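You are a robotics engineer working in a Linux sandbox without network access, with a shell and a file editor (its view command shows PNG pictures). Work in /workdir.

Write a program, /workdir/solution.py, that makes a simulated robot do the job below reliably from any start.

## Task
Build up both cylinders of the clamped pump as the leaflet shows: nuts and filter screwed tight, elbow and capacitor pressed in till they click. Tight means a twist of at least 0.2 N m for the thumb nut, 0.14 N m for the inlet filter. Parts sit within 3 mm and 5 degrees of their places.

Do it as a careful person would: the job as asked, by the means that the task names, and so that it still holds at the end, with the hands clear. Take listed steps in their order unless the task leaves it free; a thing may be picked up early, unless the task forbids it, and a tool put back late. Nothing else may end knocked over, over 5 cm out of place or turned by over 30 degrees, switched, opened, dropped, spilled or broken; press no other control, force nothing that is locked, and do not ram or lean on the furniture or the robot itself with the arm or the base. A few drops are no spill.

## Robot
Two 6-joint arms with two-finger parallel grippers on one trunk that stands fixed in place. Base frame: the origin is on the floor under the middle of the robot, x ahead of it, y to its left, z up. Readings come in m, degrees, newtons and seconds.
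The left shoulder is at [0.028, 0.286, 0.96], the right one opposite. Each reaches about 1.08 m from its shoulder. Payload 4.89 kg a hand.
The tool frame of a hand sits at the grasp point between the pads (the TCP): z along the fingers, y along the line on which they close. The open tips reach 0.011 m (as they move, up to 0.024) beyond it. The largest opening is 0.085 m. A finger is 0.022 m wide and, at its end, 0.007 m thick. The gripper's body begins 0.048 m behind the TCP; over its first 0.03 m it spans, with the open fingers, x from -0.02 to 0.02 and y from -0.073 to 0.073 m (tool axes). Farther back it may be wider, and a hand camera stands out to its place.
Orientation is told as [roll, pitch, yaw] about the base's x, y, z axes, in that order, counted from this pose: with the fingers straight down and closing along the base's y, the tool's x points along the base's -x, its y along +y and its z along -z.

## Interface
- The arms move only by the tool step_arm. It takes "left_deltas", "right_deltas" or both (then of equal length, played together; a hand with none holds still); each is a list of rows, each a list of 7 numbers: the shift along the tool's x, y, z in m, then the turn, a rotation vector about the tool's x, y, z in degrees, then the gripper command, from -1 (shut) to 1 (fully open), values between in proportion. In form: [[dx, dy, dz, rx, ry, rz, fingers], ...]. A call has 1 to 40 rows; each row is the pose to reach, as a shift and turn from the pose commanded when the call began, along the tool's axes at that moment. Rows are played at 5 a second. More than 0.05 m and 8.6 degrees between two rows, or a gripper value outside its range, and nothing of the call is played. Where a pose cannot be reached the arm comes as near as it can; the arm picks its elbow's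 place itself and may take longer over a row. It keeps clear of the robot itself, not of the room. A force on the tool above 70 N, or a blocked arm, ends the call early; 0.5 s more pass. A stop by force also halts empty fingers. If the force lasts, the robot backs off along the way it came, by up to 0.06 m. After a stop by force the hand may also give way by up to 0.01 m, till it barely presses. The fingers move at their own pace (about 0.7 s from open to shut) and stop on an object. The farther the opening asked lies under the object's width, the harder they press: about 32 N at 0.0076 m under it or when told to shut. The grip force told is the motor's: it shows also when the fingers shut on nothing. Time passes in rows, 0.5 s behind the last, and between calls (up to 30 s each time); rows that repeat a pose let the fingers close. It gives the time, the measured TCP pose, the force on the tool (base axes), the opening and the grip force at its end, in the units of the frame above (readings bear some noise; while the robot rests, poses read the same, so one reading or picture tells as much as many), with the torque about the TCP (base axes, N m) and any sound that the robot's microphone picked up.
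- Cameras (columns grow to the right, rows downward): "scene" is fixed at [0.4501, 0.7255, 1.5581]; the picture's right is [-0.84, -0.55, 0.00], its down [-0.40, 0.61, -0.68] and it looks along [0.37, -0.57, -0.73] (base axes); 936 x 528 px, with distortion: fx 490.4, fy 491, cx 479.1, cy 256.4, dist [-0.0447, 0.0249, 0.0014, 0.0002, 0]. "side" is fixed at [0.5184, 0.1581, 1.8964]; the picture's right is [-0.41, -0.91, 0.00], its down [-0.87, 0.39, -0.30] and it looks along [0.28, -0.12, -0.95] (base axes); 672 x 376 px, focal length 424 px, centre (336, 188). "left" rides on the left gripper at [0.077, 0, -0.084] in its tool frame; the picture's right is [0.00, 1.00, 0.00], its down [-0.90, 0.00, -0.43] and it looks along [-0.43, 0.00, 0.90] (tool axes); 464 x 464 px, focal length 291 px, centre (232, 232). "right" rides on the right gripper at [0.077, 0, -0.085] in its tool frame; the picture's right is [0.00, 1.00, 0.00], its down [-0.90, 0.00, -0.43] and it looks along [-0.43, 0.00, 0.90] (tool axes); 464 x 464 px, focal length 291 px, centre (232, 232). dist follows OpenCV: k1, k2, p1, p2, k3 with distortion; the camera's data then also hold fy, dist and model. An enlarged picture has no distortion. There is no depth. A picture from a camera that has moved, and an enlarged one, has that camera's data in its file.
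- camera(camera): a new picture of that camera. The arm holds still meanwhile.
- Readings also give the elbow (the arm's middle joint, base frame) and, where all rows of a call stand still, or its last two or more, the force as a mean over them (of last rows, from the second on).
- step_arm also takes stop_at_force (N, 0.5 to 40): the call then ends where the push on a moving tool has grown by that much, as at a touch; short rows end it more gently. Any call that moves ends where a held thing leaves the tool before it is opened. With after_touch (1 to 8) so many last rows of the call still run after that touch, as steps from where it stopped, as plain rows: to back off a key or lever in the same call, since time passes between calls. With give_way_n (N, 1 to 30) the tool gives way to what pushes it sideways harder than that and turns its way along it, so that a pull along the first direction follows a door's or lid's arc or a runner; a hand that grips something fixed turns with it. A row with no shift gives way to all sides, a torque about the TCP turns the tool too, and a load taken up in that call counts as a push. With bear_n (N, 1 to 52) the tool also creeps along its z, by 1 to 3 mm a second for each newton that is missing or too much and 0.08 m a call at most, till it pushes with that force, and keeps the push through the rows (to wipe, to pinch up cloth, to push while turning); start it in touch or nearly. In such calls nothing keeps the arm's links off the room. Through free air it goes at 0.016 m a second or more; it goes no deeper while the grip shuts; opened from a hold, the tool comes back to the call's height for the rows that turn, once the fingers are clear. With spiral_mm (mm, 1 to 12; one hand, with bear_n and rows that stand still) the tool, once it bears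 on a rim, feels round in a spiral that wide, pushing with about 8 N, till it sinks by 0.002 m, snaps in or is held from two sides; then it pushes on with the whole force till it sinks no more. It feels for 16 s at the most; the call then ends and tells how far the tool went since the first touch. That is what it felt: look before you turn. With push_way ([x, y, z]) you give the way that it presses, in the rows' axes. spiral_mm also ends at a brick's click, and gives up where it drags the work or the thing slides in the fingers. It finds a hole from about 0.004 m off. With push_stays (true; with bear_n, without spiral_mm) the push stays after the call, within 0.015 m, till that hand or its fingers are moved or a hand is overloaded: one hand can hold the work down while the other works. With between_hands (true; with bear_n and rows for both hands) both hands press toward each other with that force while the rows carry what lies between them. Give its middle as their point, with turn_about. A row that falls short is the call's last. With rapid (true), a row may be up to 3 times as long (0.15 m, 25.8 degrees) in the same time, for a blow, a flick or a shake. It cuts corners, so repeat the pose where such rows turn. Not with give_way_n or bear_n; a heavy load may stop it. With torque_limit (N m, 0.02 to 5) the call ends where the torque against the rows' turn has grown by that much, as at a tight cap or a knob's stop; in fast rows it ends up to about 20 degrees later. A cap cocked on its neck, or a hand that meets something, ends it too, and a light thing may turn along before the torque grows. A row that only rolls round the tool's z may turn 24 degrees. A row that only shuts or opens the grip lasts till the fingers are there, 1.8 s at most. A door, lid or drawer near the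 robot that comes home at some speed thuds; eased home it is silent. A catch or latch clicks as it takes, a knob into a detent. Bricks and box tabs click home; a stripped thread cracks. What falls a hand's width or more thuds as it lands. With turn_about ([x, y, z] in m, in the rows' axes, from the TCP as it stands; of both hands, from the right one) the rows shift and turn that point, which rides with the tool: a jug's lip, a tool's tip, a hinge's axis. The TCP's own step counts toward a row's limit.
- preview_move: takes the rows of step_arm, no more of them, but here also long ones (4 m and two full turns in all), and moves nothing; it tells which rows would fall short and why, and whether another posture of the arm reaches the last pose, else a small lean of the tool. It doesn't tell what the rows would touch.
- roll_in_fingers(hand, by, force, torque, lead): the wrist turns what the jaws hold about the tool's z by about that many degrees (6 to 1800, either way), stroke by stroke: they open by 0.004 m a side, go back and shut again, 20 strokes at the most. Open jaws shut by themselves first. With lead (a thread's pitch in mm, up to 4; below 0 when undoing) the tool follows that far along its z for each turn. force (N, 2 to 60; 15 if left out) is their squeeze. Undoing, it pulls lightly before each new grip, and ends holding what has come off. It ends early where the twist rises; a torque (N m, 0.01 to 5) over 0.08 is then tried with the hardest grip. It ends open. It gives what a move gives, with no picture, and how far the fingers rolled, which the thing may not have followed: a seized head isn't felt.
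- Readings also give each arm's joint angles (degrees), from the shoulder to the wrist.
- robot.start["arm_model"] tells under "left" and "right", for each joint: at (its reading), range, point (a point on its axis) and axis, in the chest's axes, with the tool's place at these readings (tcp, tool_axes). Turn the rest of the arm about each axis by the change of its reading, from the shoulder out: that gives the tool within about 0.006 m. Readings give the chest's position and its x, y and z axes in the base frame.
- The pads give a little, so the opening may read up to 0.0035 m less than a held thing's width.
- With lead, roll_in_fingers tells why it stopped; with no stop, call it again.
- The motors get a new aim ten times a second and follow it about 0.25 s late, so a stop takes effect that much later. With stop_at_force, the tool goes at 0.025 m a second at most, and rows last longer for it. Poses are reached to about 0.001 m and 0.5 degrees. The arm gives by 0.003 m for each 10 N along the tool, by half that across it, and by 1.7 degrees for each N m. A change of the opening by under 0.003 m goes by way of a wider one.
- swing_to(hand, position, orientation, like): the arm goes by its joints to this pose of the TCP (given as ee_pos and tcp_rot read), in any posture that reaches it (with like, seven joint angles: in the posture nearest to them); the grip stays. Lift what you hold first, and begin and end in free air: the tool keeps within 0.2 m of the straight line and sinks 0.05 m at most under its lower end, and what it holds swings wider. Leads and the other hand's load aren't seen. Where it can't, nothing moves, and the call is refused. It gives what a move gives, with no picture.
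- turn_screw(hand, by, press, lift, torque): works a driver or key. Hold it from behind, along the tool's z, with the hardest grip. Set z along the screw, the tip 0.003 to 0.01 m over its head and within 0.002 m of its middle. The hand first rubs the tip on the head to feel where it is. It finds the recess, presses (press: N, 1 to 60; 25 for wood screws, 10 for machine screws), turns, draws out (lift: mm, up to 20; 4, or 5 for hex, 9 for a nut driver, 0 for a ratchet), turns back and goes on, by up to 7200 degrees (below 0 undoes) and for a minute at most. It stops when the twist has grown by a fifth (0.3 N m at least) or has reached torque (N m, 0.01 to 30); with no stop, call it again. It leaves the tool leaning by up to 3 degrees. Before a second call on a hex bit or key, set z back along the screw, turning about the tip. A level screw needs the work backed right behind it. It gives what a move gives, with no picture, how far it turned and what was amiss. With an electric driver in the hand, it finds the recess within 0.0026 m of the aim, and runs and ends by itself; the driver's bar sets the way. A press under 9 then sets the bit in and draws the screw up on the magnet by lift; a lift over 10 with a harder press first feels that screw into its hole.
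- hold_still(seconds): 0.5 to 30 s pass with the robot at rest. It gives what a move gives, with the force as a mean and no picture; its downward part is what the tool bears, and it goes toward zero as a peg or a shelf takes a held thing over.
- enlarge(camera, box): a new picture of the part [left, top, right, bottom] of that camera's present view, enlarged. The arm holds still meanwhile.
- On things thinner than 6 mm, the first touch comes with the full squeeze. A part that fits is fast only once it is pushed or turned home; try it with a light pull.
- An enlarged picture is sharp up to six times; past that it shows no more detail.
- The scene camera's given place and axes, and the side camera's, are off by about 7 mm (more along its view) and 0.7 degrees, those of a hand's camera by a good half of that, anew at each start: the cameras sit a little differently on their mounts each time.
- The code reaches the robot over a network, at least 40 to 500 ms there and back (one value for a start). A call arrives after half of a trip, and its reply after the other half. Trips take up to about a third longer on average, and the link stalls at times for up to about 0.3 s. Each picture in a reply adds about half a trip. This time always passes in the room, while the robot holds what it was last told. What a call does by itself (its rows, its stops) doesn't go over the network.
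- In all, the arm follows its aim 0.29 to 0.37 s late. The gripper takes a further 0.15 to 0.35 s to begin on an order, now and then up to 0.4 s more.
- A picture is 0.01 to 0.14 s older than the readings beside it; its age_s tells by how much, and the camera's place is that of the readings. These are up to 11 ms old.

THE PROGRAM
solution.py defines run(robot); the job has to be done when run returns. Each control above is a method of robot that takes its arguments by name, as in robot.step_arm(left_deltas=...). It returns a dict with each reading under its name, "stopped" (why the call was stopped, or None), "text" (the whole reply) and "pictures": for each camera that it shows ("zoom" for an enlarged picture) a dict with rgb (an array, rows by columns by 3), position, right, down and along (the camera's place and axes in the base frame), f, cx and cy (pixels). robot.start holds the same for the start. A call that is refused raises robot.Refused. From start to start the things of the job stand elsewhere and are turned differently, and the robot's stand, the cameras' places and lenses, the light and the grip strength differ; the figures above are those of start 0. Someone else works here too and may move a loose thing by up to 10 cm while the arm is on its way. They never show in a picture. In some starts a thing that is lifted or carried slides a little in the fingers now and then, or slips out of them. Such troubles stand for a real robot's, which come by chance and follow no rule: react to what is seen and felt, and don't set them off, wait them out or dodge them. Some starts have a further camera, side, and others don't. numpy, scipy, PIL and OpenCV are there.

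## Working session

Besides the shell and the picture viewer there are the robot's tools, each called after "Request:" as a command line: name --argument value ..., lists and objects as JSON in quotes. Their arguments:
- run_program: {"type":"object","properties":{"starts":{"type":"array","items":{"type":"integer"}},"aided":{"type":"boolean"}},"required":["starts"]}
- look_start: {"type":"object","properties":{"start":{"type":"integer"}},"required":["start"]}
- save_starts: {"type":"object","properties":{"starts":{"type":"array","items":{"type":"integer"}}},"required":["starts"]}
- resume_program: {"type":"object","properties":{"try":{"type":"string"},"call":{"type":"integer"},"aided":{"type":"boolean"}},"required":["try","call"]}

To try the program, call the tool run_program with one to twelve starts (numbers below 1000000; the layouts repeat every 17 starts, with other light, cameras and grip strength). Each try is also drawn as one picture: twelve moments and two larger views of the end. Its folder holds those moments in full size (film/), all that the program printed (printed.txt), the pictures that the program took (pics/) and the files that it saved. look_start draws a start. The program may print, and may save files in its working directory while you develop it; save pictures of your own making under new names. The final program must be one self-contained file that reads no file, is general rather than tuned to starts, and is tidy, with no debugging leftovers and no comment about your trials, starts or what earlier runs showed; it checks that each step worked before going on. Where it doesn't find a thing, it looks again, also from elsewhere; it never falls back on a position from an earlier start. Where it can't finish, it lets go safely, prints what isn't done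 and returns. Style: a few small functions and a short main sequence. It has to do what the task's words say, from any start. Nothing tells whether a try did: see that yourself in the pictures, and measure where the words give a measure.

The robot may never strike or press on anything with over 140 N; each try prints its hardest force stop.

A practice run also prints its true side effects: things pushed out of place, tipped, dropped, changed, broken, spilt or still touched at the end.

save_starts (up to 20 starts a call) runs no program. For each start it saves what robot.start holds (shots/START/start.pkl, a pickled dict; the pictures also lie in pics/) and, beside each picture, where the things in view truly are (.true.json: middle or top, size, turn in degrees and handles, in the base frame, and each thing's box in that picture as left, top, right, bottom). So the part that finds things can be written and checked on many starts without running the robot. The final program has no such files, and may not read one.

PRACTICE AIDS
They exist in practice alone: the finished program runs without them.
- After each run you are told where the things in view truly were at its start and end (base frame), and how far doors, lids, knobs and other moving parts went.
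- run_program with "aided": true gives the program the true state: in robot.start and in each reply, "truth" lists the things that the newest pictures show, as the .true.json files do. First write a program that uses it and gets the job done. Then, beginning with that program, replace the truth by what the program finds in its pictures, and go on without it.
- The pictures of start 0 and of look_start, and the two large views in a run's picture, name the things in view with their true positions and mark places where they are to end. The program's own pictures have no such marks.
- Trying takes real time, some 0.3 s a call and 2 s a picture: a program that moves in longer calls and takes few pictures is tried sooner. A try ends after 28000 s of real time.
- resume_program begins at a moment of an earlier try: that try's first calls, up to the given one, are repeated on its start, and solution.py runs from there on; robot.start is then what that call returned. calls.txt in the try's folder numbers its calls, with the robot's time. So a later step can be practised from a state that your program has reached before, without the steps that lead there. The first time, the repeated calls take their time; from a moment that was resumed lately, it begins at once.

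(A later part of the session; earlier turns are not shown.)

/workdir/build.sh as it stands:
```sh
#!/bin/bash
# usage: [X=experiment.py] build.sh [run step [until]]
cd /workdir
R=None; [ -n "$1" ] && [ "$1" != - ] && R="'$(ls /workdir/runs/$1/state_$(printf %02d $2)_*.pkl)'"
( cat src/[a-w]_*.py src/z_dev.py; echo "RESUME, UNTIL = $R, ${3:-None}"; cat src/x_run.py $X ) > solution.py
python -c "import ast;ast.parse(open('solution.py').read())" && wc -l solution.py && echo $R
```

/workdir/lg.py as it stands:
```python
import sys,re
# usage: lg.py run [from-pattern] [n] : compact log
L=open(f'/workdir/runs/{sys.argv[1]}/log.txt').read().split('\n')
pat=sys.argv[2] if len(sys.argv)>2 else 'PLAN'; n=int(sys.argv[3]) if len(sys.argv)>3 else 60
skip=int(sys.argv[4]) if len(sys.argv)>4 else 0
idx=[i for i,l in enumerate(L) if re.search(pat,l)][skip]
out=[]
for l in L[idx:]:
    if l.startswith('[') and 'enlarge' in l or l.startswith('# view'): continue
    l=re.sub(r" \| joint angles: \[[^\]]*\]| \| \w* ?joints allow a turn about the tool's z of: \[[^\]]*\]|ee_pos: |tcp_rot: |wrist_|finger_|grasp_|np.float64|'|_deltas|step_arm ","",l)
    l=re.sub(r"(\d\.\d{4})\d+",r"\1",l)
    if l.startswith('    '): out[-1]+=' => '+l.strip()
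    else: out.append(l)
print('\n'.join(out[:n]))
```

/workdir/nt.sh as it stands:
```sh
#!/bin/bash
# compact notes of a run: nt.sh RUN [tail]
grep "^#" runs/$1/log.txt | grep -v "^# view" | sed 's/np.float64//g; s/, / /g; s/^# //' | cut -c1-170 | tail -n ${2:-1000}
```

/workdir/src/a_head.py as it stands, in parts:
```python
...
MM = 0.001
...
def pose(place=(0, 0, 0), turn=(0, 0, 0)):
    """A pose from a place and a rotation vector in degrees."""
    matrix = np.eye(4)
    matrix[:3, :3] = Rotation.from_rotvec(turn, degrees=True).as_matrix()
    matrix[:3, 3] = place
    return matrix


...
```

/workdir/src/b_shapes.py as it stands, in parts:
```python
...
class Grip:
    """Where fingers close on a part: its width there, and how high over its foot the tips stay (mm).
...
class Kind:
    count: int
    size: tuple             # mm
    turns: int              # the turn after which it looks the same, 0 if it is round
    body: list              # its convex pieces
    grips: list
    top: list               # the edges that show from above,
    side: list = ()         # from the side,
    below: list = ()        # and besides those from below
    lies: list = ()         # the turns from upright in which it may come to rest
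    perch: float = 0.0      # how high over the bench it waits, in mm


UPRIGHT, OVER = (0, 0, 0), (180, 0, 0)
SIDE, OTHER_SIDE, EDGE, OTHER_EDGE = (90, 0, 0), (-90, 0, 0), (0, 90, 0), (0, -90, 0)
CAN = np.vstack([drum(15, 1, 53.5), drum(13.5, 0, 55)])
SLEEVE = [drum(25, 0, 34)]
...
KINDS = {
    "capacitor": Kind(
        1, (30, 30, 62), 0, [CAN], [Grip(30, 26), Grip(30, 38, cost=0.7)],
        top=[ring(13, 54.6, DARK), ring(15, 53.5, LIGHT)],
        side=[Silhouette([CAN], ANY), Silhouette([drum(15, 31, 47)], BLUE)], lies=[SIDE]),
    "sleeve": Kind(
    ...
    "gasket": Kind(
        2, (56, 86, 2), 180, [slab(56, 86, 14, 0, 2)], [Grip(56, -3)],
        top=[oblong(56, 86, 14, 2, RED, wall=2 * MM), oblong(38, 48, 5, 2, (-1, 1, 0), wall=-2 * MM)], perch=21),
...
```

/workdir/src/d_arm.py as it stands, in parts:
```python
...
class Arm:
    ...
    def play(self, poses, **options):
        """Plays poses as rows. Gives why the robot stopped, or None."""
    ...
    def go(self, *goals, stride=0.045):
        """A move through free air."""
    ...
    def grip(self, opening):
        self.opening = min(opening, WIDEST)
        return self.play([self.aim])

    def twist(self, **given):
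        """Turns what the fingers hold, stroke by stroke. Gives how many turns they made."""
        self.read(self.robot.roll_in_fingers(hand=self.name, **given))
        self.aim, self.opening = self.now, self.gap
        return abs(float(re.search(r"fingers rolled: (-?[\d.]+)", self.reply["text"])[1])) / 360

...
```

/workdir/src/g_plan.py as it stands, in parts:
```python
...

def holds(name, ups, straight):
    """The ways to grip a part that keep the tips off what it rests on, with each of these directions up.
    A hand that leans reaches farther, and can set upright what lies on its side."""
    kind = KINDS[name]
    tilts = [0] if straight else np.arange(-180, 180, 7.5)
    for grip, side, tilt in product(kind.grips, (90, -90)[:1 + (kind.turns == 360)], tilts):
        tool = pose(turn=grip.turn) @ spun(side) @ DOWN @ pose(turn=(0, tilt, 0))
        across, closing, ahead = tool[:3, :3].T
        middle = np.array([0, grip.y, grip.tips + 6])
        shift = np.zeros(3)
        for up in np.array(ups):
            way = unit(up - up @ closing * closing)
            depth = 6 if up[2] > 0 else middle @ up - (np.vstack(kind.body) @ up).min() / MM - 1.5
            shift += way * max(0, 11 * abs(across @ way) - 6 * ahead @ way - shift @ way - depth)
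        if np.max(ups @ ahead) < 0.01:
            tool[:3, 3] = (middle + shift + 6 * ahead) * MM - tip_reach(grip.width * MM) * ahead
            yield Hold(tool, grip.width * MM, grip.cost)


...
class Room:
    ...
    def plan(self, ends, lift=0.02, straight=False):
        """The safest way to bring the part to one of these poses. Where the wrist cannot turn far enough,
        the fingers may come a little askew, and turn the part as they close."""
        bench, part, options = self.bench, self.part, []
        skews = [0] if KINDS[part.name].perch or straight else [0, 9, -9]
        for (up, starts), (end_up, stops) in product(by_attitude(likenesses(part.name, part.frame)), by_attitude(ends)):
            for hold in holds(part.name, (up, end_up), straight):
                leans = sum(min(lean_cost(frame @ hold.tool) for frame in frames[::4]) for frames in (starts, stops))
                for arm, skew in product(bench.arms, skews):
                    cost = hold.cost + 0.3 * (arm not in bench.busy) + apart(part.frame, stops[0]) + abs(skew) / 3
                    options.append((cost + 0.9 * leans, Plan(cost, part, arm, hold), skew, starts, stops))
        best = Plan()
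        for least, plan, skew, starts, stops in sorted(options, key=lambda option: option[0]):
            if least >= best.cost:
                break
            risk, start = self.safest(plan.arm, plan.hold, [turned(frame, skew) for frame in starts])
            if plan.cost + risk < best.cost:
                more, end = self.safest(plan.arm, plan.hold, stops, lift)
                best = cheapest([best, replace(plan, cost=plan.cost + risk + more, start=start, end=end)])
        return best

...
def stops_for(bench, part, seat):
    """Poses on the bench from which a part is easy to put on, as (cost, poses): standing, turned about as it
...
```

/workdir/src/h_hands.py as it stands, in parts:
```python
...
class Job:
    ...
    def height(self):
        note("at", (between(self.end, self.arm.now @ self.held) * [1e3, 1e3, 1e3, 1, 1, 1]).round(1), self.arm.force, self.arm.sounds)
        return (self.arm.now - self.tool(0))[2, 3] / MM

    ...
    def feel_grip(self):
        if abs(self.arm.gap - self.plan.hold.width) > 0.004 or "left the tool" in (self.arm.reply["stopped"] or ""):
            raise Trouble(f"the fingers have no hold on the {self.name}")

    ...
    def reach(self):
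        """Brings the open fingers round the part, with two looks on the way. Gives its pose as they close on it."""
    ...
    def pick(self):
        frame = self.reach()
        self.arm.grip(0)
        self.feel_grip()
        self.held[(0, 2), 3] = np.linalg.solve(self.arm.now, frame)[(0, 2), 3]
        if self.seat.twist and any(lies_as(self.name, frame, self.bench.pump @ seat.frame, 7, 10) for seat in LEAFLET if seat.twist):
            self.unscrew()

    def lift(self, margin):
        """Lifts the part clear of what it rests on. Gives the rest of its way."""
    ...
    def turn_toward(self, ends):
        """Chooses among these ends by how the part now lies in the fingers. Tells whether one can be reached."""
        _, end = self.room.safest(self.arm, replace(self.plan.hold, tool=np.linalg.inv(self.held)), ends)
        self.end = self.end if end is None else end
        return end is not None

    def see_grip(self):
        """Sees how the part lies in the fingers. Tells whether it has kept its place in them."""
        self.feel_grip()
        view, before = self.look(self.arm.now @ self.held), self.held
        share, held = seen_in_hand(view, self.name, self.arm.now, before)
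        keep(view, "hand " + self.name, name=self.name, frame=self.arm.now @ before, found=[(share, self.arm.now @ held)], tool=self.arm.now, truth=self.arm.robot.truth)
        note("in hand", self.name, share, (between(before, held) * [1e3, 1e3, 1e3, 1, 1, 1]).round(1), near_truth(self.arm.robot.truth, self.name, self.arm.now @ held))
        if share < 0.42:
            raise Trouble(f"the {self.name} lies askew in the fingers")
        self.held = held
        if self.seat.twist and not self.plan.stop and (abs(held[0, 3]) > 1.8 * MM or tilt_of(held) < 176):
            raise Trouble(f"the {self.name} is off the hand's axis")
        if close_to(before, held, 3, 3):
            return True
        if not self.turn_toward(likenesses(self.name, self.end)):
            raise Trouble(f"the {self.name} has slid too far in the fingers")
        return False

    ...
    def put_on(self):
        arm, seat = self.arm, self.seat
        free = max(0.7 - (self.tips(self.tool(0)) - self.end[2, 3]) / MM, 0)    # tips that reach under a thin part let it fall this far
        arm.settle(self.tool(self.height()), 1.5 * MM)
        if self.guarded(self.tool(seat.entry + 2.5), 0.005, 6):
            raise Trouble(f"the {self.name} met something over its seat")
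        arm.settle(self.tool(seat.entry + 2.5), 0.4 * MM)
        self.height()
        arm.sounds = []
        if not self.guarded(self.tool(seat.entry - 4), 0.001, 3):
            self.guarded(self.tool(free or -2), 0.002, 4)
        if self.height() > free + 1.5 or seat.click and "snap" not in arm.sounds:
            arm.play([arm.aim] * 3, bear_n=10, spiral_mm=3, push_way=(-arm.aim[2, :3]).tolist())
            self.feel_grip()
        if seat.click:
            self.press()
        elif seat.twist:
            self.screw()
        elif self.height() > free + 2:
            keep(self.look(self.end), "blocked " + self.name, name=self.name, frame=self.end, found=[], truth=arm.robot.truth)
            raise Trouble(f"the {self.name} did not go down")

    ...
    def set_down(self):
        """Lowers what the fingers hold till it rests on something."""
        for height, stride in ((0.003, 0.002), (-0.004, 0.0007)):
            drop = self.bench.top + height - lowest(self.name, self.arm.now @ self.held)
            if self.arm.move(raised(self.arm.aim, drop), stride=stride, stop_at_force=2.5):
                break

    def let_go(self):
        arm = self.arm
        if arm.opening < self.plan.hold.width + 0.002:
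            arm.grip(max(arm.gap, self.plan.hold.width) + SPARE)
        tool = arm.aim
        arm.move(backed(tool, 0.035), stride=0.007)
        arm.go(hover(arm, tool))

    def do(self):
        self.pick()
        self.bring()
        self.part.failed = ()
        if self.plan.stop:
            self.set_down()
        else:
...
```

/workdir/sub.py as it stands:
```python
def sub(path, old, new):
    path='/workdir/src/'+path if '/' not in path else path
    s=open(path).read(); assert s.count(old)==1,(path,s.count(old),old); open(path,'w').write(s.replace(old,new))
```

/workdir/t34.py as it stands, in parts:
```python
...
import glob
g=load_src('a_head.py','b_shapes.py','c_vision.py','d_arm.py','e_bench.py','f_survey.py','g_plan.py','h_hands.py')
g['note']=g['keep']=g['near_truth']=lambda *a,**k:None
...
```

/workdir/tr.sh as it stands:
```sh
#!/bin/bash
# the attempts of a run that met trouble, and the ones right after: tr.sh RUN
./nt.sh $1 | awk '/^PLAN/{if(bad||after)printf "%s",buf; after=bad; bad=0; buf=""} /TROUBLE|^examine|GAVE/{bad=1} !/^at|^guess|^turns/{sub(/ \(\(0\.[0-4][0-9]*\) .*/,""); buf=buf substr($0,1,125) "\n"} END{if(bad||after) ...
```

```bash
cd /workdir && python - <<'E'
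from sub import sub
sub('b_shapes.py','''    perch: float = 0.0      # how high over the bench it waits, in mm
''','''    perch: float = 0.0      # how high over the bench it waits, in mm

    @property
    def thin(self):
        return self.size[2] < 3
''')
sub('b_shapes.py',"[Grip(56, -3)]","[Grip(56, -4.5)]")
sub('d_arm.py','''    def twist(self, **given):''','''    def bear_down(self, force, rows, **options):
        return self.play([self.aim] * rows, bear_n=force, push_way=(-self.aim[2, :3]).tolist(), **options)

    def twist(self, **given):''')
sub('g_plan.py','''def holds(name, ups, straight):''','''def holds(name, ups, tilts):''')
sub('g_plan.py','''    tilts = [0] if straight else np.arange(-180, 180, 7.5)
''','')
sub('g_plan.py','''        the fingers may come a little askew, and turn the part as they close."""
        bench, part, options = self.bench, self.part, []
        skews = [0] if KINDS[part.name].perch or straight else [0, 9, -9]
''','''        the fingers may come a little askew, and turn the part as they close. A thin part off its perch
        is pinched with the corners of the tips, since their flat ends would ride over it."""
        bench, part, kind, options = self.bench, self.part, KINDS[self.part.name], []
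        flat = kind.thin and abs(part.frame[2, 3] - bench.top - kind.perch * MM) > 0.003
        tilts = [0] if straight else [tilt for tilt in np.arange(-180, 180, 7.5) if tilt or not flat]
        skews = [0] if kind.perch or straight else [0, 9, -9]
''')
sub('g_plan.py',"holds(part.name, (up, end_up), straight)","holds(part.name, (up, end_up), tilts)")
sub('h_hands.py','''        if abs(self.arm.gap - self.plan.hold.width) > 0.004 or''','''        if abs(self.arm.gap - self.plan.hold.width) > 0.0023 or''')
sub('h_hands.py','''        frame = self.reach()
        self.arm.grip(0)
        self.feel_grip()
        self.held[(0, 2), 3] = np.linalg.solve(self.arm.now, frame)[(0, 2), 3]
''','''        """Closes the fingers on the part. A thin one is held gently, so that it does not spring away,
        and where the tips have met what it lies on, they bear on that as they close."""
        arm, thin, frame = self.arm, KINDS[self.name].thin, self.reach()
        opening = self.plan.hold.width - 0.004 if thin else 0
        if thin and arm.reply["stopped"]:
            arm.bear_down(12, 3)
            arm.opening = opening
            arm.bear_down(12, 7)
        else:
            arm.grip(opening)
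        self.feel_grip()
        self.held[(0, 2), 3] = np.linalg.solve(arm.now, frame)[(0, 2), 3]
''')
sub('h_hands.py',"if share < 0.42:","if share < 0.33:")
sub('h_hands.py',"arm.play([arm.aim] * 3, bear_n=10, spiral_mm=3, push_way=(-arm.aim[2, :3]).tolist())","arm.bear_down(10, 3, spiral_mm=3)")
sub('h_hands.py',"elif self.height() > free + 2:","elif self.height() > free + 3.2:")
sub('h_hands.py','''        arm = self.arm
        arm.play([arm.aim] * 4)
        if self.lifted and arm.gap > 0.003:
            with suppress(Trouble):
                if any(self.turn_toward(stops) for _, stops in stops_for(self.bench, self.part, self.seat)):
                    arm.go(*self.lift(0.04), stride=0.02)
            arm.play([arm.aim] * 4)
            if arm.gap > 0.003:
                self.set_down()
        if self.lifted:
            self.part.frame = arm.now @ self.held
        self.let_go()
''','''        if self.lifted and self.arm.holds_something():
            with suppress(Trouble):
                if any(self.turn_toward(stops) for _, stops in stops_for(self.bench, self.part, self.seat)):
                    self.arm.go(*self.lift(0.04), stride=0.02)
        if self.lifted and self.arm.holds_something():
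            self.set_down()
            self.part.frame = self.arm.now @ self.held
        elif self.lifted:
            self.part.frame = pose((*self.arm.now[:2, 3], self.bench.top))
        self.let_go()
''')
sub('d_arm.py','''    def bear_down(self''','''    def holds_something(self):
        self.play([self.aim] * 4)
        return self.gap > self.opening + 0.002

    def bear_down(self''')
E
grep -n "gap" src/*.py | grep -v "def gap\|gap(" ; python lg.py 024_start1001 "VARIANT gasket" 12 0 | cut -c1-330 | tail -5
```

```text
src/d_arm.py:55:        self.gap = reply[self.name + "_finger_gap"]
src/d_arm.py:160:        return self.gap > self.opening + 0.002
src/d_arm.py:168:        self.aim, self.opening = self.now, self.gap
src/g_plan.py:140:            balls = np.vstack([*arm.balls(raised(tool, 0.1), arm.gap), np.c_[load + 0.1 * UP, np.zeros(len(load))]])
src/h_hands.py:64:        if abs(self.arm.gap - self.plan.hold.width) > 0.0023 or "left the tool" in (self.arm.reply["stopped"] or ""):
src/h_hands.py:219:            arm.grip(max(arm.gap, self.plan.hold.width) + SPARE)
# near [1.0, 1.0]
[424] {right: 5 rows, last [0.0004, 0.0003, 0.0147, -0.0, -0.0, 0.0, 0.5059], stop_at_force: 5} => clock: 859.8 | [0.631, -0.0898, 0.7377] | [0.0, 0.1, -50.1] | force: [-1.1, 0.6, 1.8] | torque: [0.0, -0.03, 0.04] | gap: 0.0645 | force: 0.0
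[425] {right: 1 rows, last [0.0, -0.0, -0.0, -0.0, 0.0, 0.0, 0.5059]} => clock: 860.8 | [0.631, -0.0898, 0.7377] | [0.0, 0.1, -50.1] | force: [-2.1, 1.4, 2.5] | mean force: [-2.14, 0.92, 2.49] | torque: [0.05, -0.03, 0.04] | gap: 0.0645 | force: 0.0
[426] {right: 1 rows, last [0.0002, -0.0012, 0.0014, -0.0, -0.0, 0.0, 0.5059]} => clock: 861.8 | [0.6309, -0.09, 0.7375] | [0.1, 0.1, -50.1] | force: [-1.3, 1.7, 6.3] | torque: [0.01, 0.0, 0.01] | gap: 0.065 | force: 1.7
[427] {right: 1 rows, last [0.0003, -0.0009, 0.0012, -0.0, -0.0, 0.0, 0.5059]} => clock: 863.5 | [0.6304, -0.0908, 0.7397] | [0.0, 0.0, -50.1] | force: [-4.1, -0.2, 14.1] | torque: [-0.05, 0.12, -0.03] | gap: 0.0559 | force: 4.5
```

```bash
cd /workdir && ./build.sh - && (nohup sh -c 'while true; do echo $(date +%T) $(free -m | awk "/Mem/{print \$3,\$7}") $(ps -eo rss,pcpu,cmd | grep robot_link | grep -v grep | awk "{printf \"%d/%s \",\$1/1024,\$2}"); sleep 30; done' > tmp/mem.log 2>&1 &)
```

```text
1638 solution.py
None
```

Request:
run_program --starts '[1,2,3,4]' --aided true

```text
start 1: the program ran to its end; ended at 2956 s after 739 calls; force stops 0; side effects: none; picture: runs/025_start1/film.png
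truly, at the start (base frame, m): short sleeve middle [0.947, 0.301, 0.737], turned 165.0 degrees; ported valve plate middle [0.647, 0.641, 0.73], turned 139.0 degrees; valve reed middle [0.852, 0.602, 0.742], turned -89.0 degrees; reed keeper middle [0.853, 0.554, 0.744], turned -89.0 degrees; head gasket middle [0.85, 0.674, 0.742], turned -89.0 degrees; inlet head middle [0.596, 0.476, 0.733], turned -65.0 degrees; short sleeve middle [0.919, 0.199, 0.737], turned -174.0 degrees; ported valve plate middle [0.678, 0.089, 0.73], turned -69.0 degrees; valve reed middle [0.838, 0.009, 0.742], turned -91.0 degrees; reed keeper middle [0.839, 0.057, 0.744], turned -91.0 degrees; head gasket middle [0.837, -0.062, 0.742], turned -91.0 degrees; outlet head middle [0.63, -0.136, 0.733], turned 180.0 degrees; cross pipe middle [0.647, 0.202, 0.74], turned -39.0 degrees; thumb nut middle [0.738, 0.691, 0.726], turned 11.0 degrees; thumb nut middle [0.549, 0.375, 0.726], turned -154.0 degrees; thumb nut middle [0.688, 0.513, 0.726], turned 132.0 degrees
truly, at the end (base frame, m): short sleeve middle [0.74, 0.365, 0.859], turned 165.0 degrees; ported valve plate middle [0.739, 0.365, 0.886], turned 90.0 degrees; valve reed middle [0.739, 0.365, 0.887], turned -90.0 degrees; reed keeper middle [0.74, 0.365, 0.891], turned -90.0 degrees; head gasket middle [0.74, 0.365, 0.887], turned -90.0 degrees; inlet head middle [0.74, 0.366, 0.901], turned -90.0 degrees; short sleeve middle [0.74, 0.234, 0.859], turned -178.0 degrees; ported valve plate middle [0.739, 0.235, 0.886], turned -90.0 degrees; valve reed middle [0.739, 0.235, 0.887], turned -91.0 degrees; reed keeper middle [0.739, 0.235, 0.891], turned -91.0 degrees; head gasket middle [0.74, 0.235, 0.887], turned -90.0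 degrees; outlet head middle [0.74, 0.235, 0.901], turned -90.0 degrees; cross pipe middle [0.632, 0.088, 0.727], turned -4.0 degrees; thumb nut middle [0.706, 0.234, 0.916], turned -19.0 degrees; thumb nut middle [0.706, 0.365, 0.916], turned -170.0 degrees; thumb nut middle [0.774, 0.365, 0.916], turned 64.0 degrees
trying again: the inlet head is no longer under the hand
trying again: the pipe did not go down
trying again: the pipe did not come up with the hand
trying again: the hand met something on its way to the pipe
trying again: the pipe is not where it was
trying again: the pipe is not where it was
trying again: the pipe is not where it was
trying again: the pipe is not where it was
trying again: the fingers have no hold on the pipe
the pipe did not go on; not put on: pipe

start 2: the program ran to its end; ended at 2371 s after 635 calls; force stops 0; side effects: none; picture: runs/025_start2/film.png
truly, at the start (base frame, m): short sleeve middle [0.755, -0.006, 0.737], turned -122.0 degrees; ported valve plate middle [0.637, -0.034, 0.73], turned -85.0 degrees; valve reed middle [0.881, 0.051, 0.742], turned -86.0 degrees; reed keeper middle [0.884, 0.003, 0.744], turned -86.0 degrees; head gasket middle [0.876, 0.122, 0.742], turned -86.0 degrees; inlet head middle [0.663, 0.141, 0.733], turned -98.0 degrees; short sleeve middle [0.671, -0.448, 0.737], turned 40.0 degrees; ported valve plate middle [0.659, -0.579, 0.73], turned 29.0 degrees; valve reed middle [0.866, -0.548, 0.742], turned -86.0 degrees; reed keeper middle [0.862, -0.5, 0.744], turned -86.0 degrees; head gasket middle [0.871, -0.62, 0.742], turned -86.0 degrees; outlet head middle [0.725, -0.693, 0.733], turned -123.0 degrees; cross pipe middle [0.92, -0.172, 0.74], turned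 65.0 degrees; thumb nut middle [0.655, -0.118, 0.726], turned 106.0 degrees; thumb nut middle [0.645, -0.327, 0.726], turned -95.0 degrees; thumb nut middle [0.962, -0.293, 0.726], turned 4.0 degrees
truly, at the end (base frame, m): short sleeve middle [0.791, -0.185, 0.859], turned -138.0 degrees; ported valve plate middle [0.79, -0.185, 0.886], turned -90.0 degrees; valve reed middle [0.79, -0.316, 0.887], turned -90.0 degrees; reed keeper middle [0.791, -0.315, 0.891], turned -89.0 degrees; head gasket middle [0.791, -0.316, 0.887], turned -89.0 degrees; inlet head middle [0.79, -0.185, 0.901], turned -90.0 degrees; short sleeve middle [0.79, -0.316, 0.859], turned 56.0 degrees; ported valve plate middle [0.791, -0.316, 0.886], turned 91.0 degrees; valve reed middle [0.79, -0.185, 0.887], turned -90.0 degrees; reed keeper middle [0.79, -0.185, 0.891], turned -90.0 degrees; head gasket middle [0.79, -0.184, 0.887], turned -89.0 degrees; outlet head middle [0.791, -0.316, 0.901], turned -89.0 degrees; cross pipe middle [0.79, -0.251, 0.92], turned 90.0 degrees; thumb nut middle [0.756, -0.184, 0.916], turned 65.0 degrees; thumb nut middle [0.824, -0.316, 0.916], turned -129.0 degrees; thumb nut middle [0.824, -0.184, 0.916], turned -38.0 degrees
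trying again: the plate is no longer under the hand
trying again: the nut is off the hand's axis

start 3: the program ran to its end; ended at 1856 s after 606 calls; force stops 0; side effects: none; picture: runs/025_start3/film.png
truly, at the start (base frame, m): short sleeve middle [0.64, -0.093, 0.737], turned -121.0 degrees; ported valve plate middle [0.814, 0.451, 0.73], turned 50.0 degrees; valve reed middle [0.854, 0.226, 0.742], turned -85.0 degrees; reed keeper middle [0.858, 0.179, 0.744], turned -85.0 degrees; head gasket middle [0.848, 0.298, 0.742], turned -85.0 degrees; inlet head middle [0.693, 0.426, 0.733], turned -63.0 degrees; short sleeve middle [0.99, -0.131, 0.737], turned 174.0 degrees; ported valve plate middle [0.741, -0.279, 0.73], turned -156.0 degrees; valve reed middle [0.875, -0.338, 0.742], turned -90.0 degrees; reed keeper middle [0.875, -0.29, 0.744], turned -90.0 degrees; head gasket middle [0.875, -0.41, 0.742], turned -90.0 degrees; outlet head middle [0.69, -0.45, 0.733], turned -39.0 degrees; cross pipe middle [1.048, -0.413, 0.74], turned -117.0 degrees; thumb nut middle [0.649, 0.047, 0.726], turned 131.0 degrees; thumb nut middle [0.628, 0.263, 0.726], turned -155.0 degrees; thumb nut middle [0.646, -0.358, 0.726], turned -105.0 degrees
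truly, at the end (base frame, m): short sleeve middle [0.791, 0.015, 0.859], turned -122.0 degrees; ported valve plate middle [0.79, -0.115, 0.886], turned 90.0 degrees; valve reed middle [0.79, 0.015, 0.887], turned -91.0 degrees; reed keeper middle [0.79, -0.115, 0.891], turned -90.0 degrees; head gasket middle [0.79, 0.015, 0.887], turned -90.0 degrees; inlet head middle [0.79, 0.015, 0.901], turned -90.0 degrees; short sleeve middle [0.79, -0.116, 0.859], turned 174.0 degrees; ported valve plate middle [0.79, 0.015, 0.886], turned -90.0 degrees; valve reed middle [0.791, -0.115, 0.887], turned -90.0 degrees; reed keeper middle [0.789, 0.016, 0.891], turned -90.0 degrees; head gasket middle [0.79, -0.116, 0.887], turned -90.0 degrees; outlet head middle [0.79, -0.116, 0.901], turned -90.0 degrees; cross pipe middle [0.79, -0.05, 0.92], turned -90.0 degrees; thumb nut middle [0.824, 0.016, 0.916], turned 84.0 degrees; thumb nut middle [0.756, 0.016, 0.916], turned 156.0 degrees; thumb nut middle [0.824, -0.116, 0.916], turned -116.0 degrees

start 4: the program ran to its end; ended at 2172 s after 668 calls; force stops 0; side effects: none; picture: runs/025_start4/film.png
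truly, at the start (base frame, m): short sleeve middle [0.631, 0.079, 0.737], turned -151.0 degrees; ported valve plate middle [0.716, 0.173, 0.73], turned 73.0 degrees; valve reed middle [0.894, 0.244, 0.742], turned -88.0 degrees; reed keeper middle [0.896, 0.196, 0.744], turned -88.0 degrees; head gasket middle [0.891, 0.316, 0.742], turned -88.0 degrees; inlet head middle [0.681, 0.425, 0.733], turned 29.0 degrees; short sleeve middle [0.724, -0.242, 0.737], turned -119.0 degrees; ported valve plate middle [0.658, -0.349, 0.73], turned -178.0 degrees; valve reed middle [0.875, -0.338, 0.742], turned -90.0 degrees; reed keeper middle [0.875, -0.29, 0.744], turned -90.0 degrees; head gasket middle [0.875, -0.41, 0.742], turned -90.0 degrees; outlet head middle [0.678, -0.489, 0.733], turned 14.0 degrees; cross pipe middle [1.035, -0.227, 0.74], turned 89.0 degrees; thumb nut middle [0.751, 0.307, 0.726], turned -63.0 degrees; thumb nut middle [0.667, -0.072, 0.726], turned 161.0 degrees; thumb nut middle [0.64, -0.01, 0.726], turned 31.0 degrees
truly, at the end (base frame, m): short sleeve middle [0.79, 0.015, 0.859], turned -166.0 degrees; ported valve plate middle [0.789, 0.015, 0.886], turned 89.0 degrees; valve reed middle [0.79, -0.116, 0.887], turned -90.0 degrees; reed keeper middle [0.789, 0.016, 0.891], turned -91.0 degrees; head gasket middle [0.789, -0.115, 0.887], turned -90.0 degrees; inlet head middle [0.79, 0.015, 0.901], turned -91.0 degrees; short sleeve middle [0.79, -0.116, 0.859], turned -105.0 degrees; ported valve plate middle [0.789, -0.116, 0.886], turned 90.0 degrees; valve reed middle [0.789, 0.015, 0.887], turned -91.0 degrees; reed keeper middle [0.789, -0.116, 0.891], turned -90.0 degrees; head gasket middle [0.789, 0.015, 0.887], turned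 -91.0 degrees; outlet head middle [0.789, -0.115, 0.901], turned -90.0 degrees; cross pipe middle [0.789, -0.049, 0.92], turned 90.0 degrees; thumb nut middle [0.756, 0.015, 0.916], turned -110.0 degrees; thumb nut middle [0.756, -0.116, 0.916], turned 162.0 degrees; thumb nut middle [0.824, 0.015, 0.916], turned 3.0 degrees
trying again: the plate did not come up with the hand
```

```bash
cd /workdir; awk 'NR%8==0' tmp/mem.log | tail -12; for s in 1 2 3 4; do echo == $s; ./tr.sh 025_start$s | head -50; ./nt.sh 025_start$s 1; done
```

```text
23:04:58 774 3212 4/0.0 3/0.0 160/22.3 4/0.0 3/0.0 142/23.2 4/0.0 3/0.0 143/23.2 4/0.0 3/0.0 141/23.4
23:08:58 769 3218 4/0.0 3/0.0 187/13.6 4/0.0 3/0.0 141/14.1 4/0.0 3/0.0 148/13.1 4/0.0 3/0.0 149/13.2
23:12:58 762 3224 4/0.0 3/0.0 135/13.9 4/0.0 3/0.0 141/12.0 4/0.0 3/0.0 183/10.8 4/0.0 3/0.0 149/10.2
23:16:59 882 3104 4/0.0 3/0.0 135/11.9 4/0.0 3/0.0 198/9.7 4/0.0 3/0.0 207/9.7 4/0.0 3/0.0 206/10.6
23:20:59 855 3132 4/0.0 3/0.0 135/9.5 4/0.0 3/0.0 192/8.1 4/0.0 3/0.0 207/7.8 4/0.0 3/0.0 209/8.7
23:24:59 871 3115 4/0.0 3/0.0 135/8.1 4/0.0 3/0.0 200/6.8 4/0.0 3/0.0 207/6.9 4/0.0 3/0.0 172/7.3
23:29:00 746 3240 4/0.0 3/0.0 135/6.9 4/0.0 3/0.0 207/5.9 4/0.0 3/0.0 171/6.6
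23:33:00 656 3330 4/0.0 3/0.0 135/6.6 4/0.0 3/0.0 148/5.5 4/0.0 3/0.0 183/6.3
23:37:00 504 3483 4/0.0 3/0.0 204/12.8
23:41:01 501 3485 4/0.0 3/0.0 204/18.0
23:45:13 448 3539 4/0.0 3/0.0 204/21.7
== 1
PLAN inlet head left 0.2 seat lean 0 0 [0.595 0.476 0.72] tilt 0 0 799.0
find inlet head ((0.88) [1.8 0.3 -0.2] (-0.1))
near [0.05 0.14 0.0 0.0]
TROUBLE the inlet head is no longer under the hand
done [0.02 0.02 0.0 0.0] [-0.0 0.1 0.0 -0.0 -0.0 -0.1] TRUE [10 65 0] t0
examine inlet head 0.8405 [0.6076 0.5405 0.72] tilt 0.0004 low -0.0 TRUE [-1 1 0] t0
PLAN inlet head left 0.3 seat lean 0 0 [0.608 0.54 0.72] tilt 0 0 822.3
find inlet head ((0.87) [0.4 0.8 -0.3] (0.1))
near [1.0 1.0 1.0 1.0]
in hand inlet head 0.9173 [-0.1 0.7 -11.7 -0.9 -0.0 -0.0] TRUE [-1 -1 0] t0
in hand inlet head 0.8326 [-0.0 0.1 -0.0 0.3 0.0 -0.0] TRUE [-1 1 1] t1
done [0.52 1.0 0.69 0.3] [-0.6 -0.2 -0.1 -0.2 -0.0 0.1] TRUE [0 1 0] t0
PLAN pipe left 0.9 seat lean 12 12 [0.647 0.201 0.72] tilt 0 0 2109.7
find pipe ((0.55) [1.1 0.3 0.1] (0.1))
near [0.88]
in hand pipe 0.5916 [-0.1 0.7 0.1 0.1 -0.0 -0.1] TRUE [-2 0 0] t8
in hand pipe 0.5834 [0.0 0.1 0.0 -0.3 -0.0 0.1] TRUE [1 -1 0] t7
TROUBLE the pipe did not go down
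done [0.0] [0.0 0.0 0.0 0.0 0.0 0.0] TRUE [36 91 -13] t94
examine pipe 0.2459 [0.631 0.0962 0.72] tilt 0.0 low -0.0 TRUE [0 1 -13] t94
examine pipe 0.7179 [0.629 0.0775 0.7282] tilt 93.9999 low -0.0 TRUE [0 0 0] t94
examine pipe 0.7015 [0.6282 0.0774 0.7282] tilt 93.9999 low 0.0 TRUE [0 0 0] t94
PLAN pipe left 8.3 seat lean 25 70 [0.629 0.078 0.728] tilt 94 0 2339.3
find pipe ((0.58) [0.3 -0.8 0.0] (0.0))
near [0.75]
TROUBLE the pipe did not come up with the hand
done [0.0] [0.2 0.0 0.0 0.0 0.0 -0.0] TRUE [-1 -29 -13] t94
examine pipe 0.6985 [0.6294 0.0722 0.7282] tilt 93.9999 low 0.0 TRUE [0 0 0] t94
examine pipe 0.7039 [0.6291 0.0722 0.7282] tilt 93.9999 low -0.0 TRUE [0 0 0] t94
examine pipe 0.2825 [0.7215 0.1808 0.72] tilt 0.0 low -0.0 TRUE [-89 -89 -13] t94
examine pipe 0.7088 [0.6291 0.0724 0.7282] tilt 93.9999 low 0.0 TRUE [0 0 0] t94
PLAN pipe left 8.9 seat lean 37 61 [0.629 0.072 0.728] tilt 94 0 2525.2
find pipe ((0.56) [1.3 -1.0 -0.0] (0.0))
near [0.76]
TROUBLE the hand met something on its way to the pipe
done [0.58] [-0.0 1.1 0.7 -0.0 -0.0 -0.0] TRUE [-1 1 0] t94
PLAN pipe right 9.0 seat lean 25 70 [0.63 0.071 0.728] tilt 94 0 86.0
find pipe
TROUBLE the pipe is not where it was
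done [0.52] [-0.0 1.2 1.2 -0.2 0.0 -0.0] TRUE [-1 1 0] t94
PLAN pipe right 8.7 seat lean 25 70 [0.63 0.071 0.728] tilt 94 0 2605.8
find pipe
TROUBLE the pipe is not where it was
done [0.56] [-0.0 1.0 0.6 -0.5 0.0 -0.0] TRUE [-1 1 0] t94
PLAN pipe right 8.7 seat lean 25 70 [0.63 0.071 0.728] tilt 94 0 2623.4
find pipe
TROUBLE the pipe is not where it was
done [0.56] [-0.0 0.8 0.9 -0.2 0.0 -0.0] TRUE [-1 1 0] t94
PLAN pipe right 8.7 seat lean 25 70 [0.63 0.071 0.728] tilt 94 0 2641.0
find pipe
END 19 2591.7 2956.1
== 2
PLAN plate right 0.4 seat lean 0 0 [0.659 -0.58 0.72] tilt 0 0 310.9
find plate ((0.96) [0.2 1.1 0.1] (-0.1))
near [0.08 0.0 0.0]
TROUBLE the plate is no longer under the hand
done [0.06 0.0 0.0] [0.2 -0.3 0.0 -0.0 0.0 -0.3] TRUE [-41 -51 0] t0
examine plate 0.764 [0.6192 -0.6291 0.7201] tilt 0.0001 low -0.0 TRUE [0 0 0] t0
examine plate 1.0686 [0.6189 -0.629 0.7201] tilt 0.0 low -0.0 TRUE [0 0 0] t0
PLAN plate right 0.5 seat lean 0 0 [0.619 -0.629 0.72] tilt 0 0 346.8
find plate ((0.98) [0.4 0.2 0.1] (0.1))
near [1.0 1.0 1.0]
in hand plate 0.9211 [-0.5 -0.5 -0.1 -0.1 -0.0 -0.0] TRUE [-1 -1 0] t0
in hand plate 0.9061 [-0.0 0.0 -0.0 -0.0 -0.0 -0.0] TRUE [0 -1 0] t0
done [0.95 0.77 1.0] [-0.7 -0.4 0.1 -0.0 0.0 0.1] TRUE [0 1 0] t0
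PLAN nut right 0.4 seat lean 0 0 [0.756 -0.316 0.91] tilt 0 0 1681.6
find nut ((1.0) [-0.5 0.3 0.1] (-0.0))
near [1.0 1.0]
in hand nut 0.875 [-0.5 3.0 -5.6 -0.0 -0.1 -0.0] TRUE [70 -2 -17] t0
TROUBLE the nut is off the hand's axis
done [0.54 0.94] [-0.2 -1.7 0.0 0.0 -0.0 0.0] TRUE [195 355 194] t0
PLAN nut right 0.7 seat lean 0 0 [0.629 -0.671 0.716] tilt 0 0 1927.1
find nut ((0.58) [-1.3 1.0 0.0] (0.1))
near [1.0 1.0]
in hand nut 0.875 [-0.4 0.5 1.8 2.3 -0.0 -0.0] TRUE [197 352 145] t0
in hand nut 0.8845 [-0.1 -0.0 0.0 0.1 -0.0 -0.0] TRUE [68 -1 -21] t0
done [1.0 1.0] [-0.4 0.0 0.1 0.1 -0.0 0.0] TRUE [68 0 0] t0
END 20 102.0 2370.8
== 3
END 20 1803.5 1855.8
== 4
PLAN plate right 0.6 seat lean 0 0 [0.66 -0.35 0.72] tilt 0 0 297.2
find plate ((0.94) [-1.1 0.7 0.1] (0.0))
near [1.0 1.0 1.0]
TROUBLE the plate did not come up with the hand
done [0.98 1.0 1.0] [-0.1 0.3 0.1 -0.1 -0.1 2.5] TRUE [0 1 1] t0
PLAN plate right 0.6 seat lean 0 0 [0.658 -0.348 0.72] tilt 0 0 323.9
find plate ((0.94) [-0.4 -0.0 0.0] (2.5))
near [1.0 1.0 0.98]
in hand plate 0.9421 [-0.1 -0.4 -0.0 0.6 0.0 0.1] TRUE [0 1 1] t0
in hand plate 0.9174 [-0.0 0.0 0.0 0.2 0.0 -0.0] TRUE [1 0 0] t0
done [0.83 0.78 1.0] [0.8 -1.0 0.2 0.1 -0.0 0.0] TRUE [-1 -1 1] t0
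END 20 2108.4 2172.2
```

```bash
cd /workdir && python lg.py 025_start1 "PLAN pipe" 36 0 | cut -c1-290; ls runs/025_start1/views | grep -n pipe | head -30 | tr '\n' ' '
```

```text
# PLAN pipe left 0.9 seat lean 12 12 [0.647, 0.201, 0.72] tilt 0 0 2109.7
[568] {left: 14 rows, last [0.162, -0.1323, 0.1822, -5.3845, -12.1308, 61.8315, -0.5412]} => clock: 2115.7 | [0.6403, 0.1967, 0.8641] | [10.1, -7.5, -40.5] | force: [-0.2, 0.0, -0.2] | torque: [-0.02, 0.02, 0.03] | gap: 0.019 | force: 0.1
# find pipe ((0.55), [1.1, 0.3, 0.1], (0.1))
[570] {left: 7 rows, last [0.0081, -0.0091, 0.0664, 0.0092, 0.0545, 0.0206, -0.5412]} => clock: 2119.3 | [0.6408, 0.1983, 0.7965] | [10.1, -7.5, -40.5] | force: [-0.5, -0.2, -0.2] | torque: [0.0, -0.01, 0.0] | gap: 0.0188 | force: 0.1
# near [0.88]
[572] {left: 8 rows, last [0.002, -0.0003, 0.0235, 0.0, 0.0, -0.0, -0.5412], stop_at_force: 5} => clock: 2122.8 | [0.6442, 0.1996, 0.7724] | [10.1, -7.5, -40.5] | force: [0.0, -0.1, 0.7] | torque: [0.01, -0.01, -0.05] | gap: 0.0188 | force: 0.0
[573] {left: 1 rows, last [-0.0, 0.0, -0.0, -0.0, 0.0, 0.0, -0.5412]} => clock: 2124.2 | [0.6442, 0.1995, 0.7722] | [10.1, -7.5, -40.5] | force: [0.6, 0.0, 0.3] | mean force: [-0.2, -0.15, -0.11] | torque: [0.0, -0.01, 0.02] | gap: 0.0188 | force: 0.1
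[574] {left: 1 rows, last [0.0006, 0.0009, -0.001, 0.0, 0.0, -0.0, -0.5412]} => clock: 2125.6 | [0.6444, 0.2005, 0.7737] | [10.1, -7.5, -40.6] | force: [-0.1, 0.0, 0.4] | torque: [-0.03, -0.01, 0.01] | gap: 0.0189 | force: 0.2
[575] {left: 1 rows, last [0.0, -0.0, 0.0, -0.0, 0.0, 0.0, -1.0]} => clock: 2127.4 | [0.6446, 0.2005, 0.7744] | [10.2, -7.6, -40.5] | force: [0.9, 0.5, 0.6] | mean force: [0.22, 0.22, 0.54] | torque: [0.0, -0.05, 0.01] | gap: 0.0115 | force: 34.4
[576] {left: 21 rows, last [-0.0156, 0.0211, -0.1184, 0.0, 0.0, 0.0, -1.0], stop_at_force: 12} => clock: 2136.4 | [0.6443, 0.2008, 0.895] | [10.1, -7.5, -40.5] | force: [-0.5, 0.8, -0.9] | torque: [-0.03, 0.01, -0.02] | gap: 0.0113 | force: 35.0
[577] {left: 15 rows, last [-0.0113, 0.015, -0.0845, 0.0152, 0.0463, 0.0665, -1.0], stop_at_force: 12} => clock: 2141.1 | [0.6453, 0.2011, 0.981] | [9.9, -7.2, -40.5] | force: [-0.2, -0.2, -0.6] | torque: [-0.01, 0.04, -0.02] | gap: 0.0113 | force: 34.8
# in hand pipe 0.5916 [-0.1, 0.7, 0.1, 0.1, -0.0, -0.1] TRUE [-2, 0, 0] t8
[579] {left: 20 rows, last [-0.0172, 0.1422, -0.0125, -16.4855, 22.3197, -126.1234, -1.0]} => clock: 2150.9 | [0.7462, 0.2954, 1.0201] | [10.3, -7.6, 88.1] | force: [0.4, -0.2, 0.3] | torque: [-0.01, 0.01, 0.0] | gap: 0.0113 | force: 34.8
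# in hand pipe 0.5834 [0.0, 0.1, 0.0, -0.3, -0.0, 0.1] TRUE [1, -1, 0] t7
# at [2.4, -1.5, 66.1, -0.0, 0.2, -0.4] [0.4, -0.2, 0.3] []
[581] {left: 1 rows, last [-0.0001, 0.0006, 0.0002, 0.0477, -0.1136, -0.1992, -1.0]} => clock: 2153.3 | [0.7451, 0.2958, 1.0193] | [10.1, -7.5, 88.5] | force: [0.1, 0.6, -0.5] | torque: [0.03, 0.0, 0.04] | gap: 0.0113 | force: 34.6
[582] {left: 1 rows, last [-0.0012, 0.0016, -0.0004, 0.0, 0.0, -0.0, -1.0]} => clock: 2154.8 | [0.7434, 0.297, 1.0204] | [10.1, -7.5, 88.5] | force: [0.1, 0.6, -0.3] | torque: [-0.01, 0.03, 0.0] | gap: 0.0113 | force: 34.0
[583] {left: 11 rows, last [0.0072, -0.0096, 0.0525, 0.0, 0.0, -0.0, -1.0], stop_at_force: 6} => clock: 2158.2 | [0.7426, 0.2983, 0.9679] | [10.1, -7.5, 88.5] | force: [0.3, 0.9, -0.3] | torque: [-0.02, -0.01, 0.01] | gap: 0.0113 | force: 34.9
[584] {left: 1 rows, last [0.0004, -0.0003, 0.0002, -0.014, -0.0534, -0.0156, -1.0]} => clock: 2159.6 | [0.7427, 0.2984, 0.9669] | [10.1, -7.5, 88.5] | force: [0.1, 0.0, -0.7] | torque: [0.01, 0.01, 0.03] | gap: 0.0113 | force: 34.3
[585] {left: 1 rows, last [0.0014, -0.001, -0.0, 0.0, 0.0, -0.0, -1.0]} => clock: 2161.0 | [0.7435, 0.2966, 0.9659] | [10.1, -7.5, 88.5] | force: [0.0, -0.2, -0.4] | torque: [-0.01, -0.01, -0.02] | gap: 0.0113 | force: 35.1
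[586] {left: 1 rows, last [-0.0005, -0.0, -0.0006, 0.0, 0.0, -0.0, -1.0]} => clock: 2162.4 | [0.7434, 0.2966, 0.9667] | [10.1, -7.5, 88.5] | force: [0.2, -0.1, -1.6] | torque: [0.0, 0.01, 0.02] | gap: 0.0113 | force: 35.6
[587] {left: 1 rows, last [-0.0004, -0.0003, 0.0002, 0.0, 0.0, -0.0, -1.0]} => clock: 2163.8 | [0.7437, 0.2977, 0.9664] | [10.1, -7.5, 88.5] | force: [-0.1, 0.4, -0.2] | torque: [0.0, -0.01, -0.02] | gap: 0.0113 | force: 34.8
[588] {left: 1 rows, last [0.0007, 0.0001, -0.0002, 0.0, 0.0, -0.0, -1.0]} => clock: 2165.2 | [0.7434, 0.2966, 0.9675] | [10.1, -7.5, 88.4] | force: [0.2, -0.7, -0.3] | torque: [-0.03, -0.03, 0.01] | gap: 0.0113 | force: 34.6
# at [-0.2, -0.5, 13.5, -0.1, -0.0, -0.1] [0.2, -0.7, -0.3] []
[589] {left: 8 rows, last [0.0006, -0.0015, 0.0073, 0.0, 0.0, -0.0, -1.0], stop_at_force: 3} => clock: 2167.6 | [0.7444, 0.2966, 0.9642] | [10.1, -7.4, 88.4] | force: [-1.3, 0.3, 1.5] | torque: [-0.02, 0.03, -0.02] | gap: 0.0113 | force: 34.8 | stopped in row 7 (left hand): the force on th
# at [0.8, -0.6, 10.2, -0.2, -0.0, -0.1] [-1.3, 0.3, 1.5] []
[590] {left: 3 rows, last [-0.0, -0.0, -0.0, 0.0, -0.0, -0.0, -1.0], bear_n: 10, push_way: [0.1324, -0.1742, 0.9757], spiral_mm: 3} => clock: 2185.4 | [0.7425, 0.2975, 0.9628] | [10.1, -7.8, 89.0] | force: [-1.3, 1.6, 5.9] | mean force: [-1.11, 0.69, 7.41] | torque: [-0.06, 0.06, -0.05] | 
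# at [-1.2, 0.7, 8.8, 0.2, -0.0, 0.5] [-1.11, 0.69, 7.41] []
# TROUBLE the pipe did not go down
[592] camera {camera: scene} => taken
[593] {left: 4 rows, last [-0.0, -0.0, -0.0, -0.0, -0.0, 0.0, -1.0]} => clock: 2189.1 | [0.7424, 0.2971, 0.9628] | [10.1, -7.8, 89.0] | force: [-1.1, -0.1, 6.6] | mean force: [-1.47, 0.91, 6.34] | torque: [-0.03, 0.05, -0.02] | gap: 0.0113 | force: 34.8
[594] {left: 16 rows, last [-0.0112, 0.0144, -0.0808, 0.0, 0.0, -0.0, -1.0], stop_at_force: 12} => clock: 2196.3 | [0.7425, 0.297, 1.0424] | [10.1, -7.8, 89.0] | force: [-0.1, -0.1, -0.2] | torque: [0.01, -0.02, 0.0] | gap: 0.0113 | force: 34.4
[595] {left: 21 rows, last [0.232, 0.0738, 0.1638, 14.1278, -7.8237, 82.8148, -1.0]} => clock: 2201.7 | [0.6379, 0.0876, 0.8638] | [4.1, -4.8, 5.4] | force: [1.2, -0.5, 0.7] | torque: [0.0, 0.0, 0.04] | gap: 0.0113 | force: 34.3
[596] {left: 8 rows, last [0.0705, -0.1095, 0.0095, -0.6331, -8.3874, 45.9707, -1.0]} => clock: 2204.4 | [0.5948, 0.0048, 0.8423] | [7.7, -7.8, -28.7] | force: [0.2, 0.7, 0.8] | torque: [-0.06, -0.02, 0.02] | gap: 0.0003 | force: 27.2 | stopped in row 8 (left hand): the held thing left the
[597] {left: 4 rows, last [-0.0, 0.0, -0.0, -0.0, -0.0, -0.0, -1.0]} => clock: 2206.3 | [0.595, 0.0056, 0.8428] | [7.3, -7.7, -28.3] | force: [0.7, 0.3, 0.3] | mean force: [0.1, 0.04, -0.13] | torque: [0.02, 0.02, -0.01] | gap: 0.0003 | force: 27.4
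[598] {left: 1 rows, last [-0.0, 0.0, -0.0, -0.0, -0.0, -0.0, -0.5412]} => clock: 2208.3 | [0.595, 0.0056, 0.8429] | [7.3, -7.7, -28.3] | force: [0.4, 0.8, 0.7] | mean force: [-0.11, -0.08, -0.1] | torque: [0.04, -0.01, -0.02] | gap: 0.0202 | force: 0.0
21:021_doubt_pipe.pkl 123:123_spot_pipe.pkl 124:124_near_pipe.pkl 125:125_hand_pipe.pkl 126:126_hand_pipe.pkl 127:127_blocked_pipe.pkl 129:129_done_pipe.pkl 130:130_examine_pipe.pkl 131:131_examine_pipe.pkl 132:132_track_pipe.pkl 133:133_examine_pipe.pkl 134:134_examine_pipe.pkl 135:135_examine_pipe.pkl 136:136_examine_pipe.pkl 137:137_track_pipe.pkl 138:138_spot_pipe.pkl 139:139_near_pipe.pkl 141:141_done_pipe.pkl 142:142_examine_pipe.pkl 143:143_examine_pipe.pkl 144:144_track_pipe.pkl 145:145_examine_pipe.pkl 146:146_examine_pipe.pkl 147:147_examine_pipe.pkl 148:148_examine_pipe.pkl 149:149_track_pipe.pkl 150:150_examine_pipe.pkl 151:151_examine_pipe.pkl 152:152_spot_pipe.pkl 153:153_near_pipe.pkl 
```

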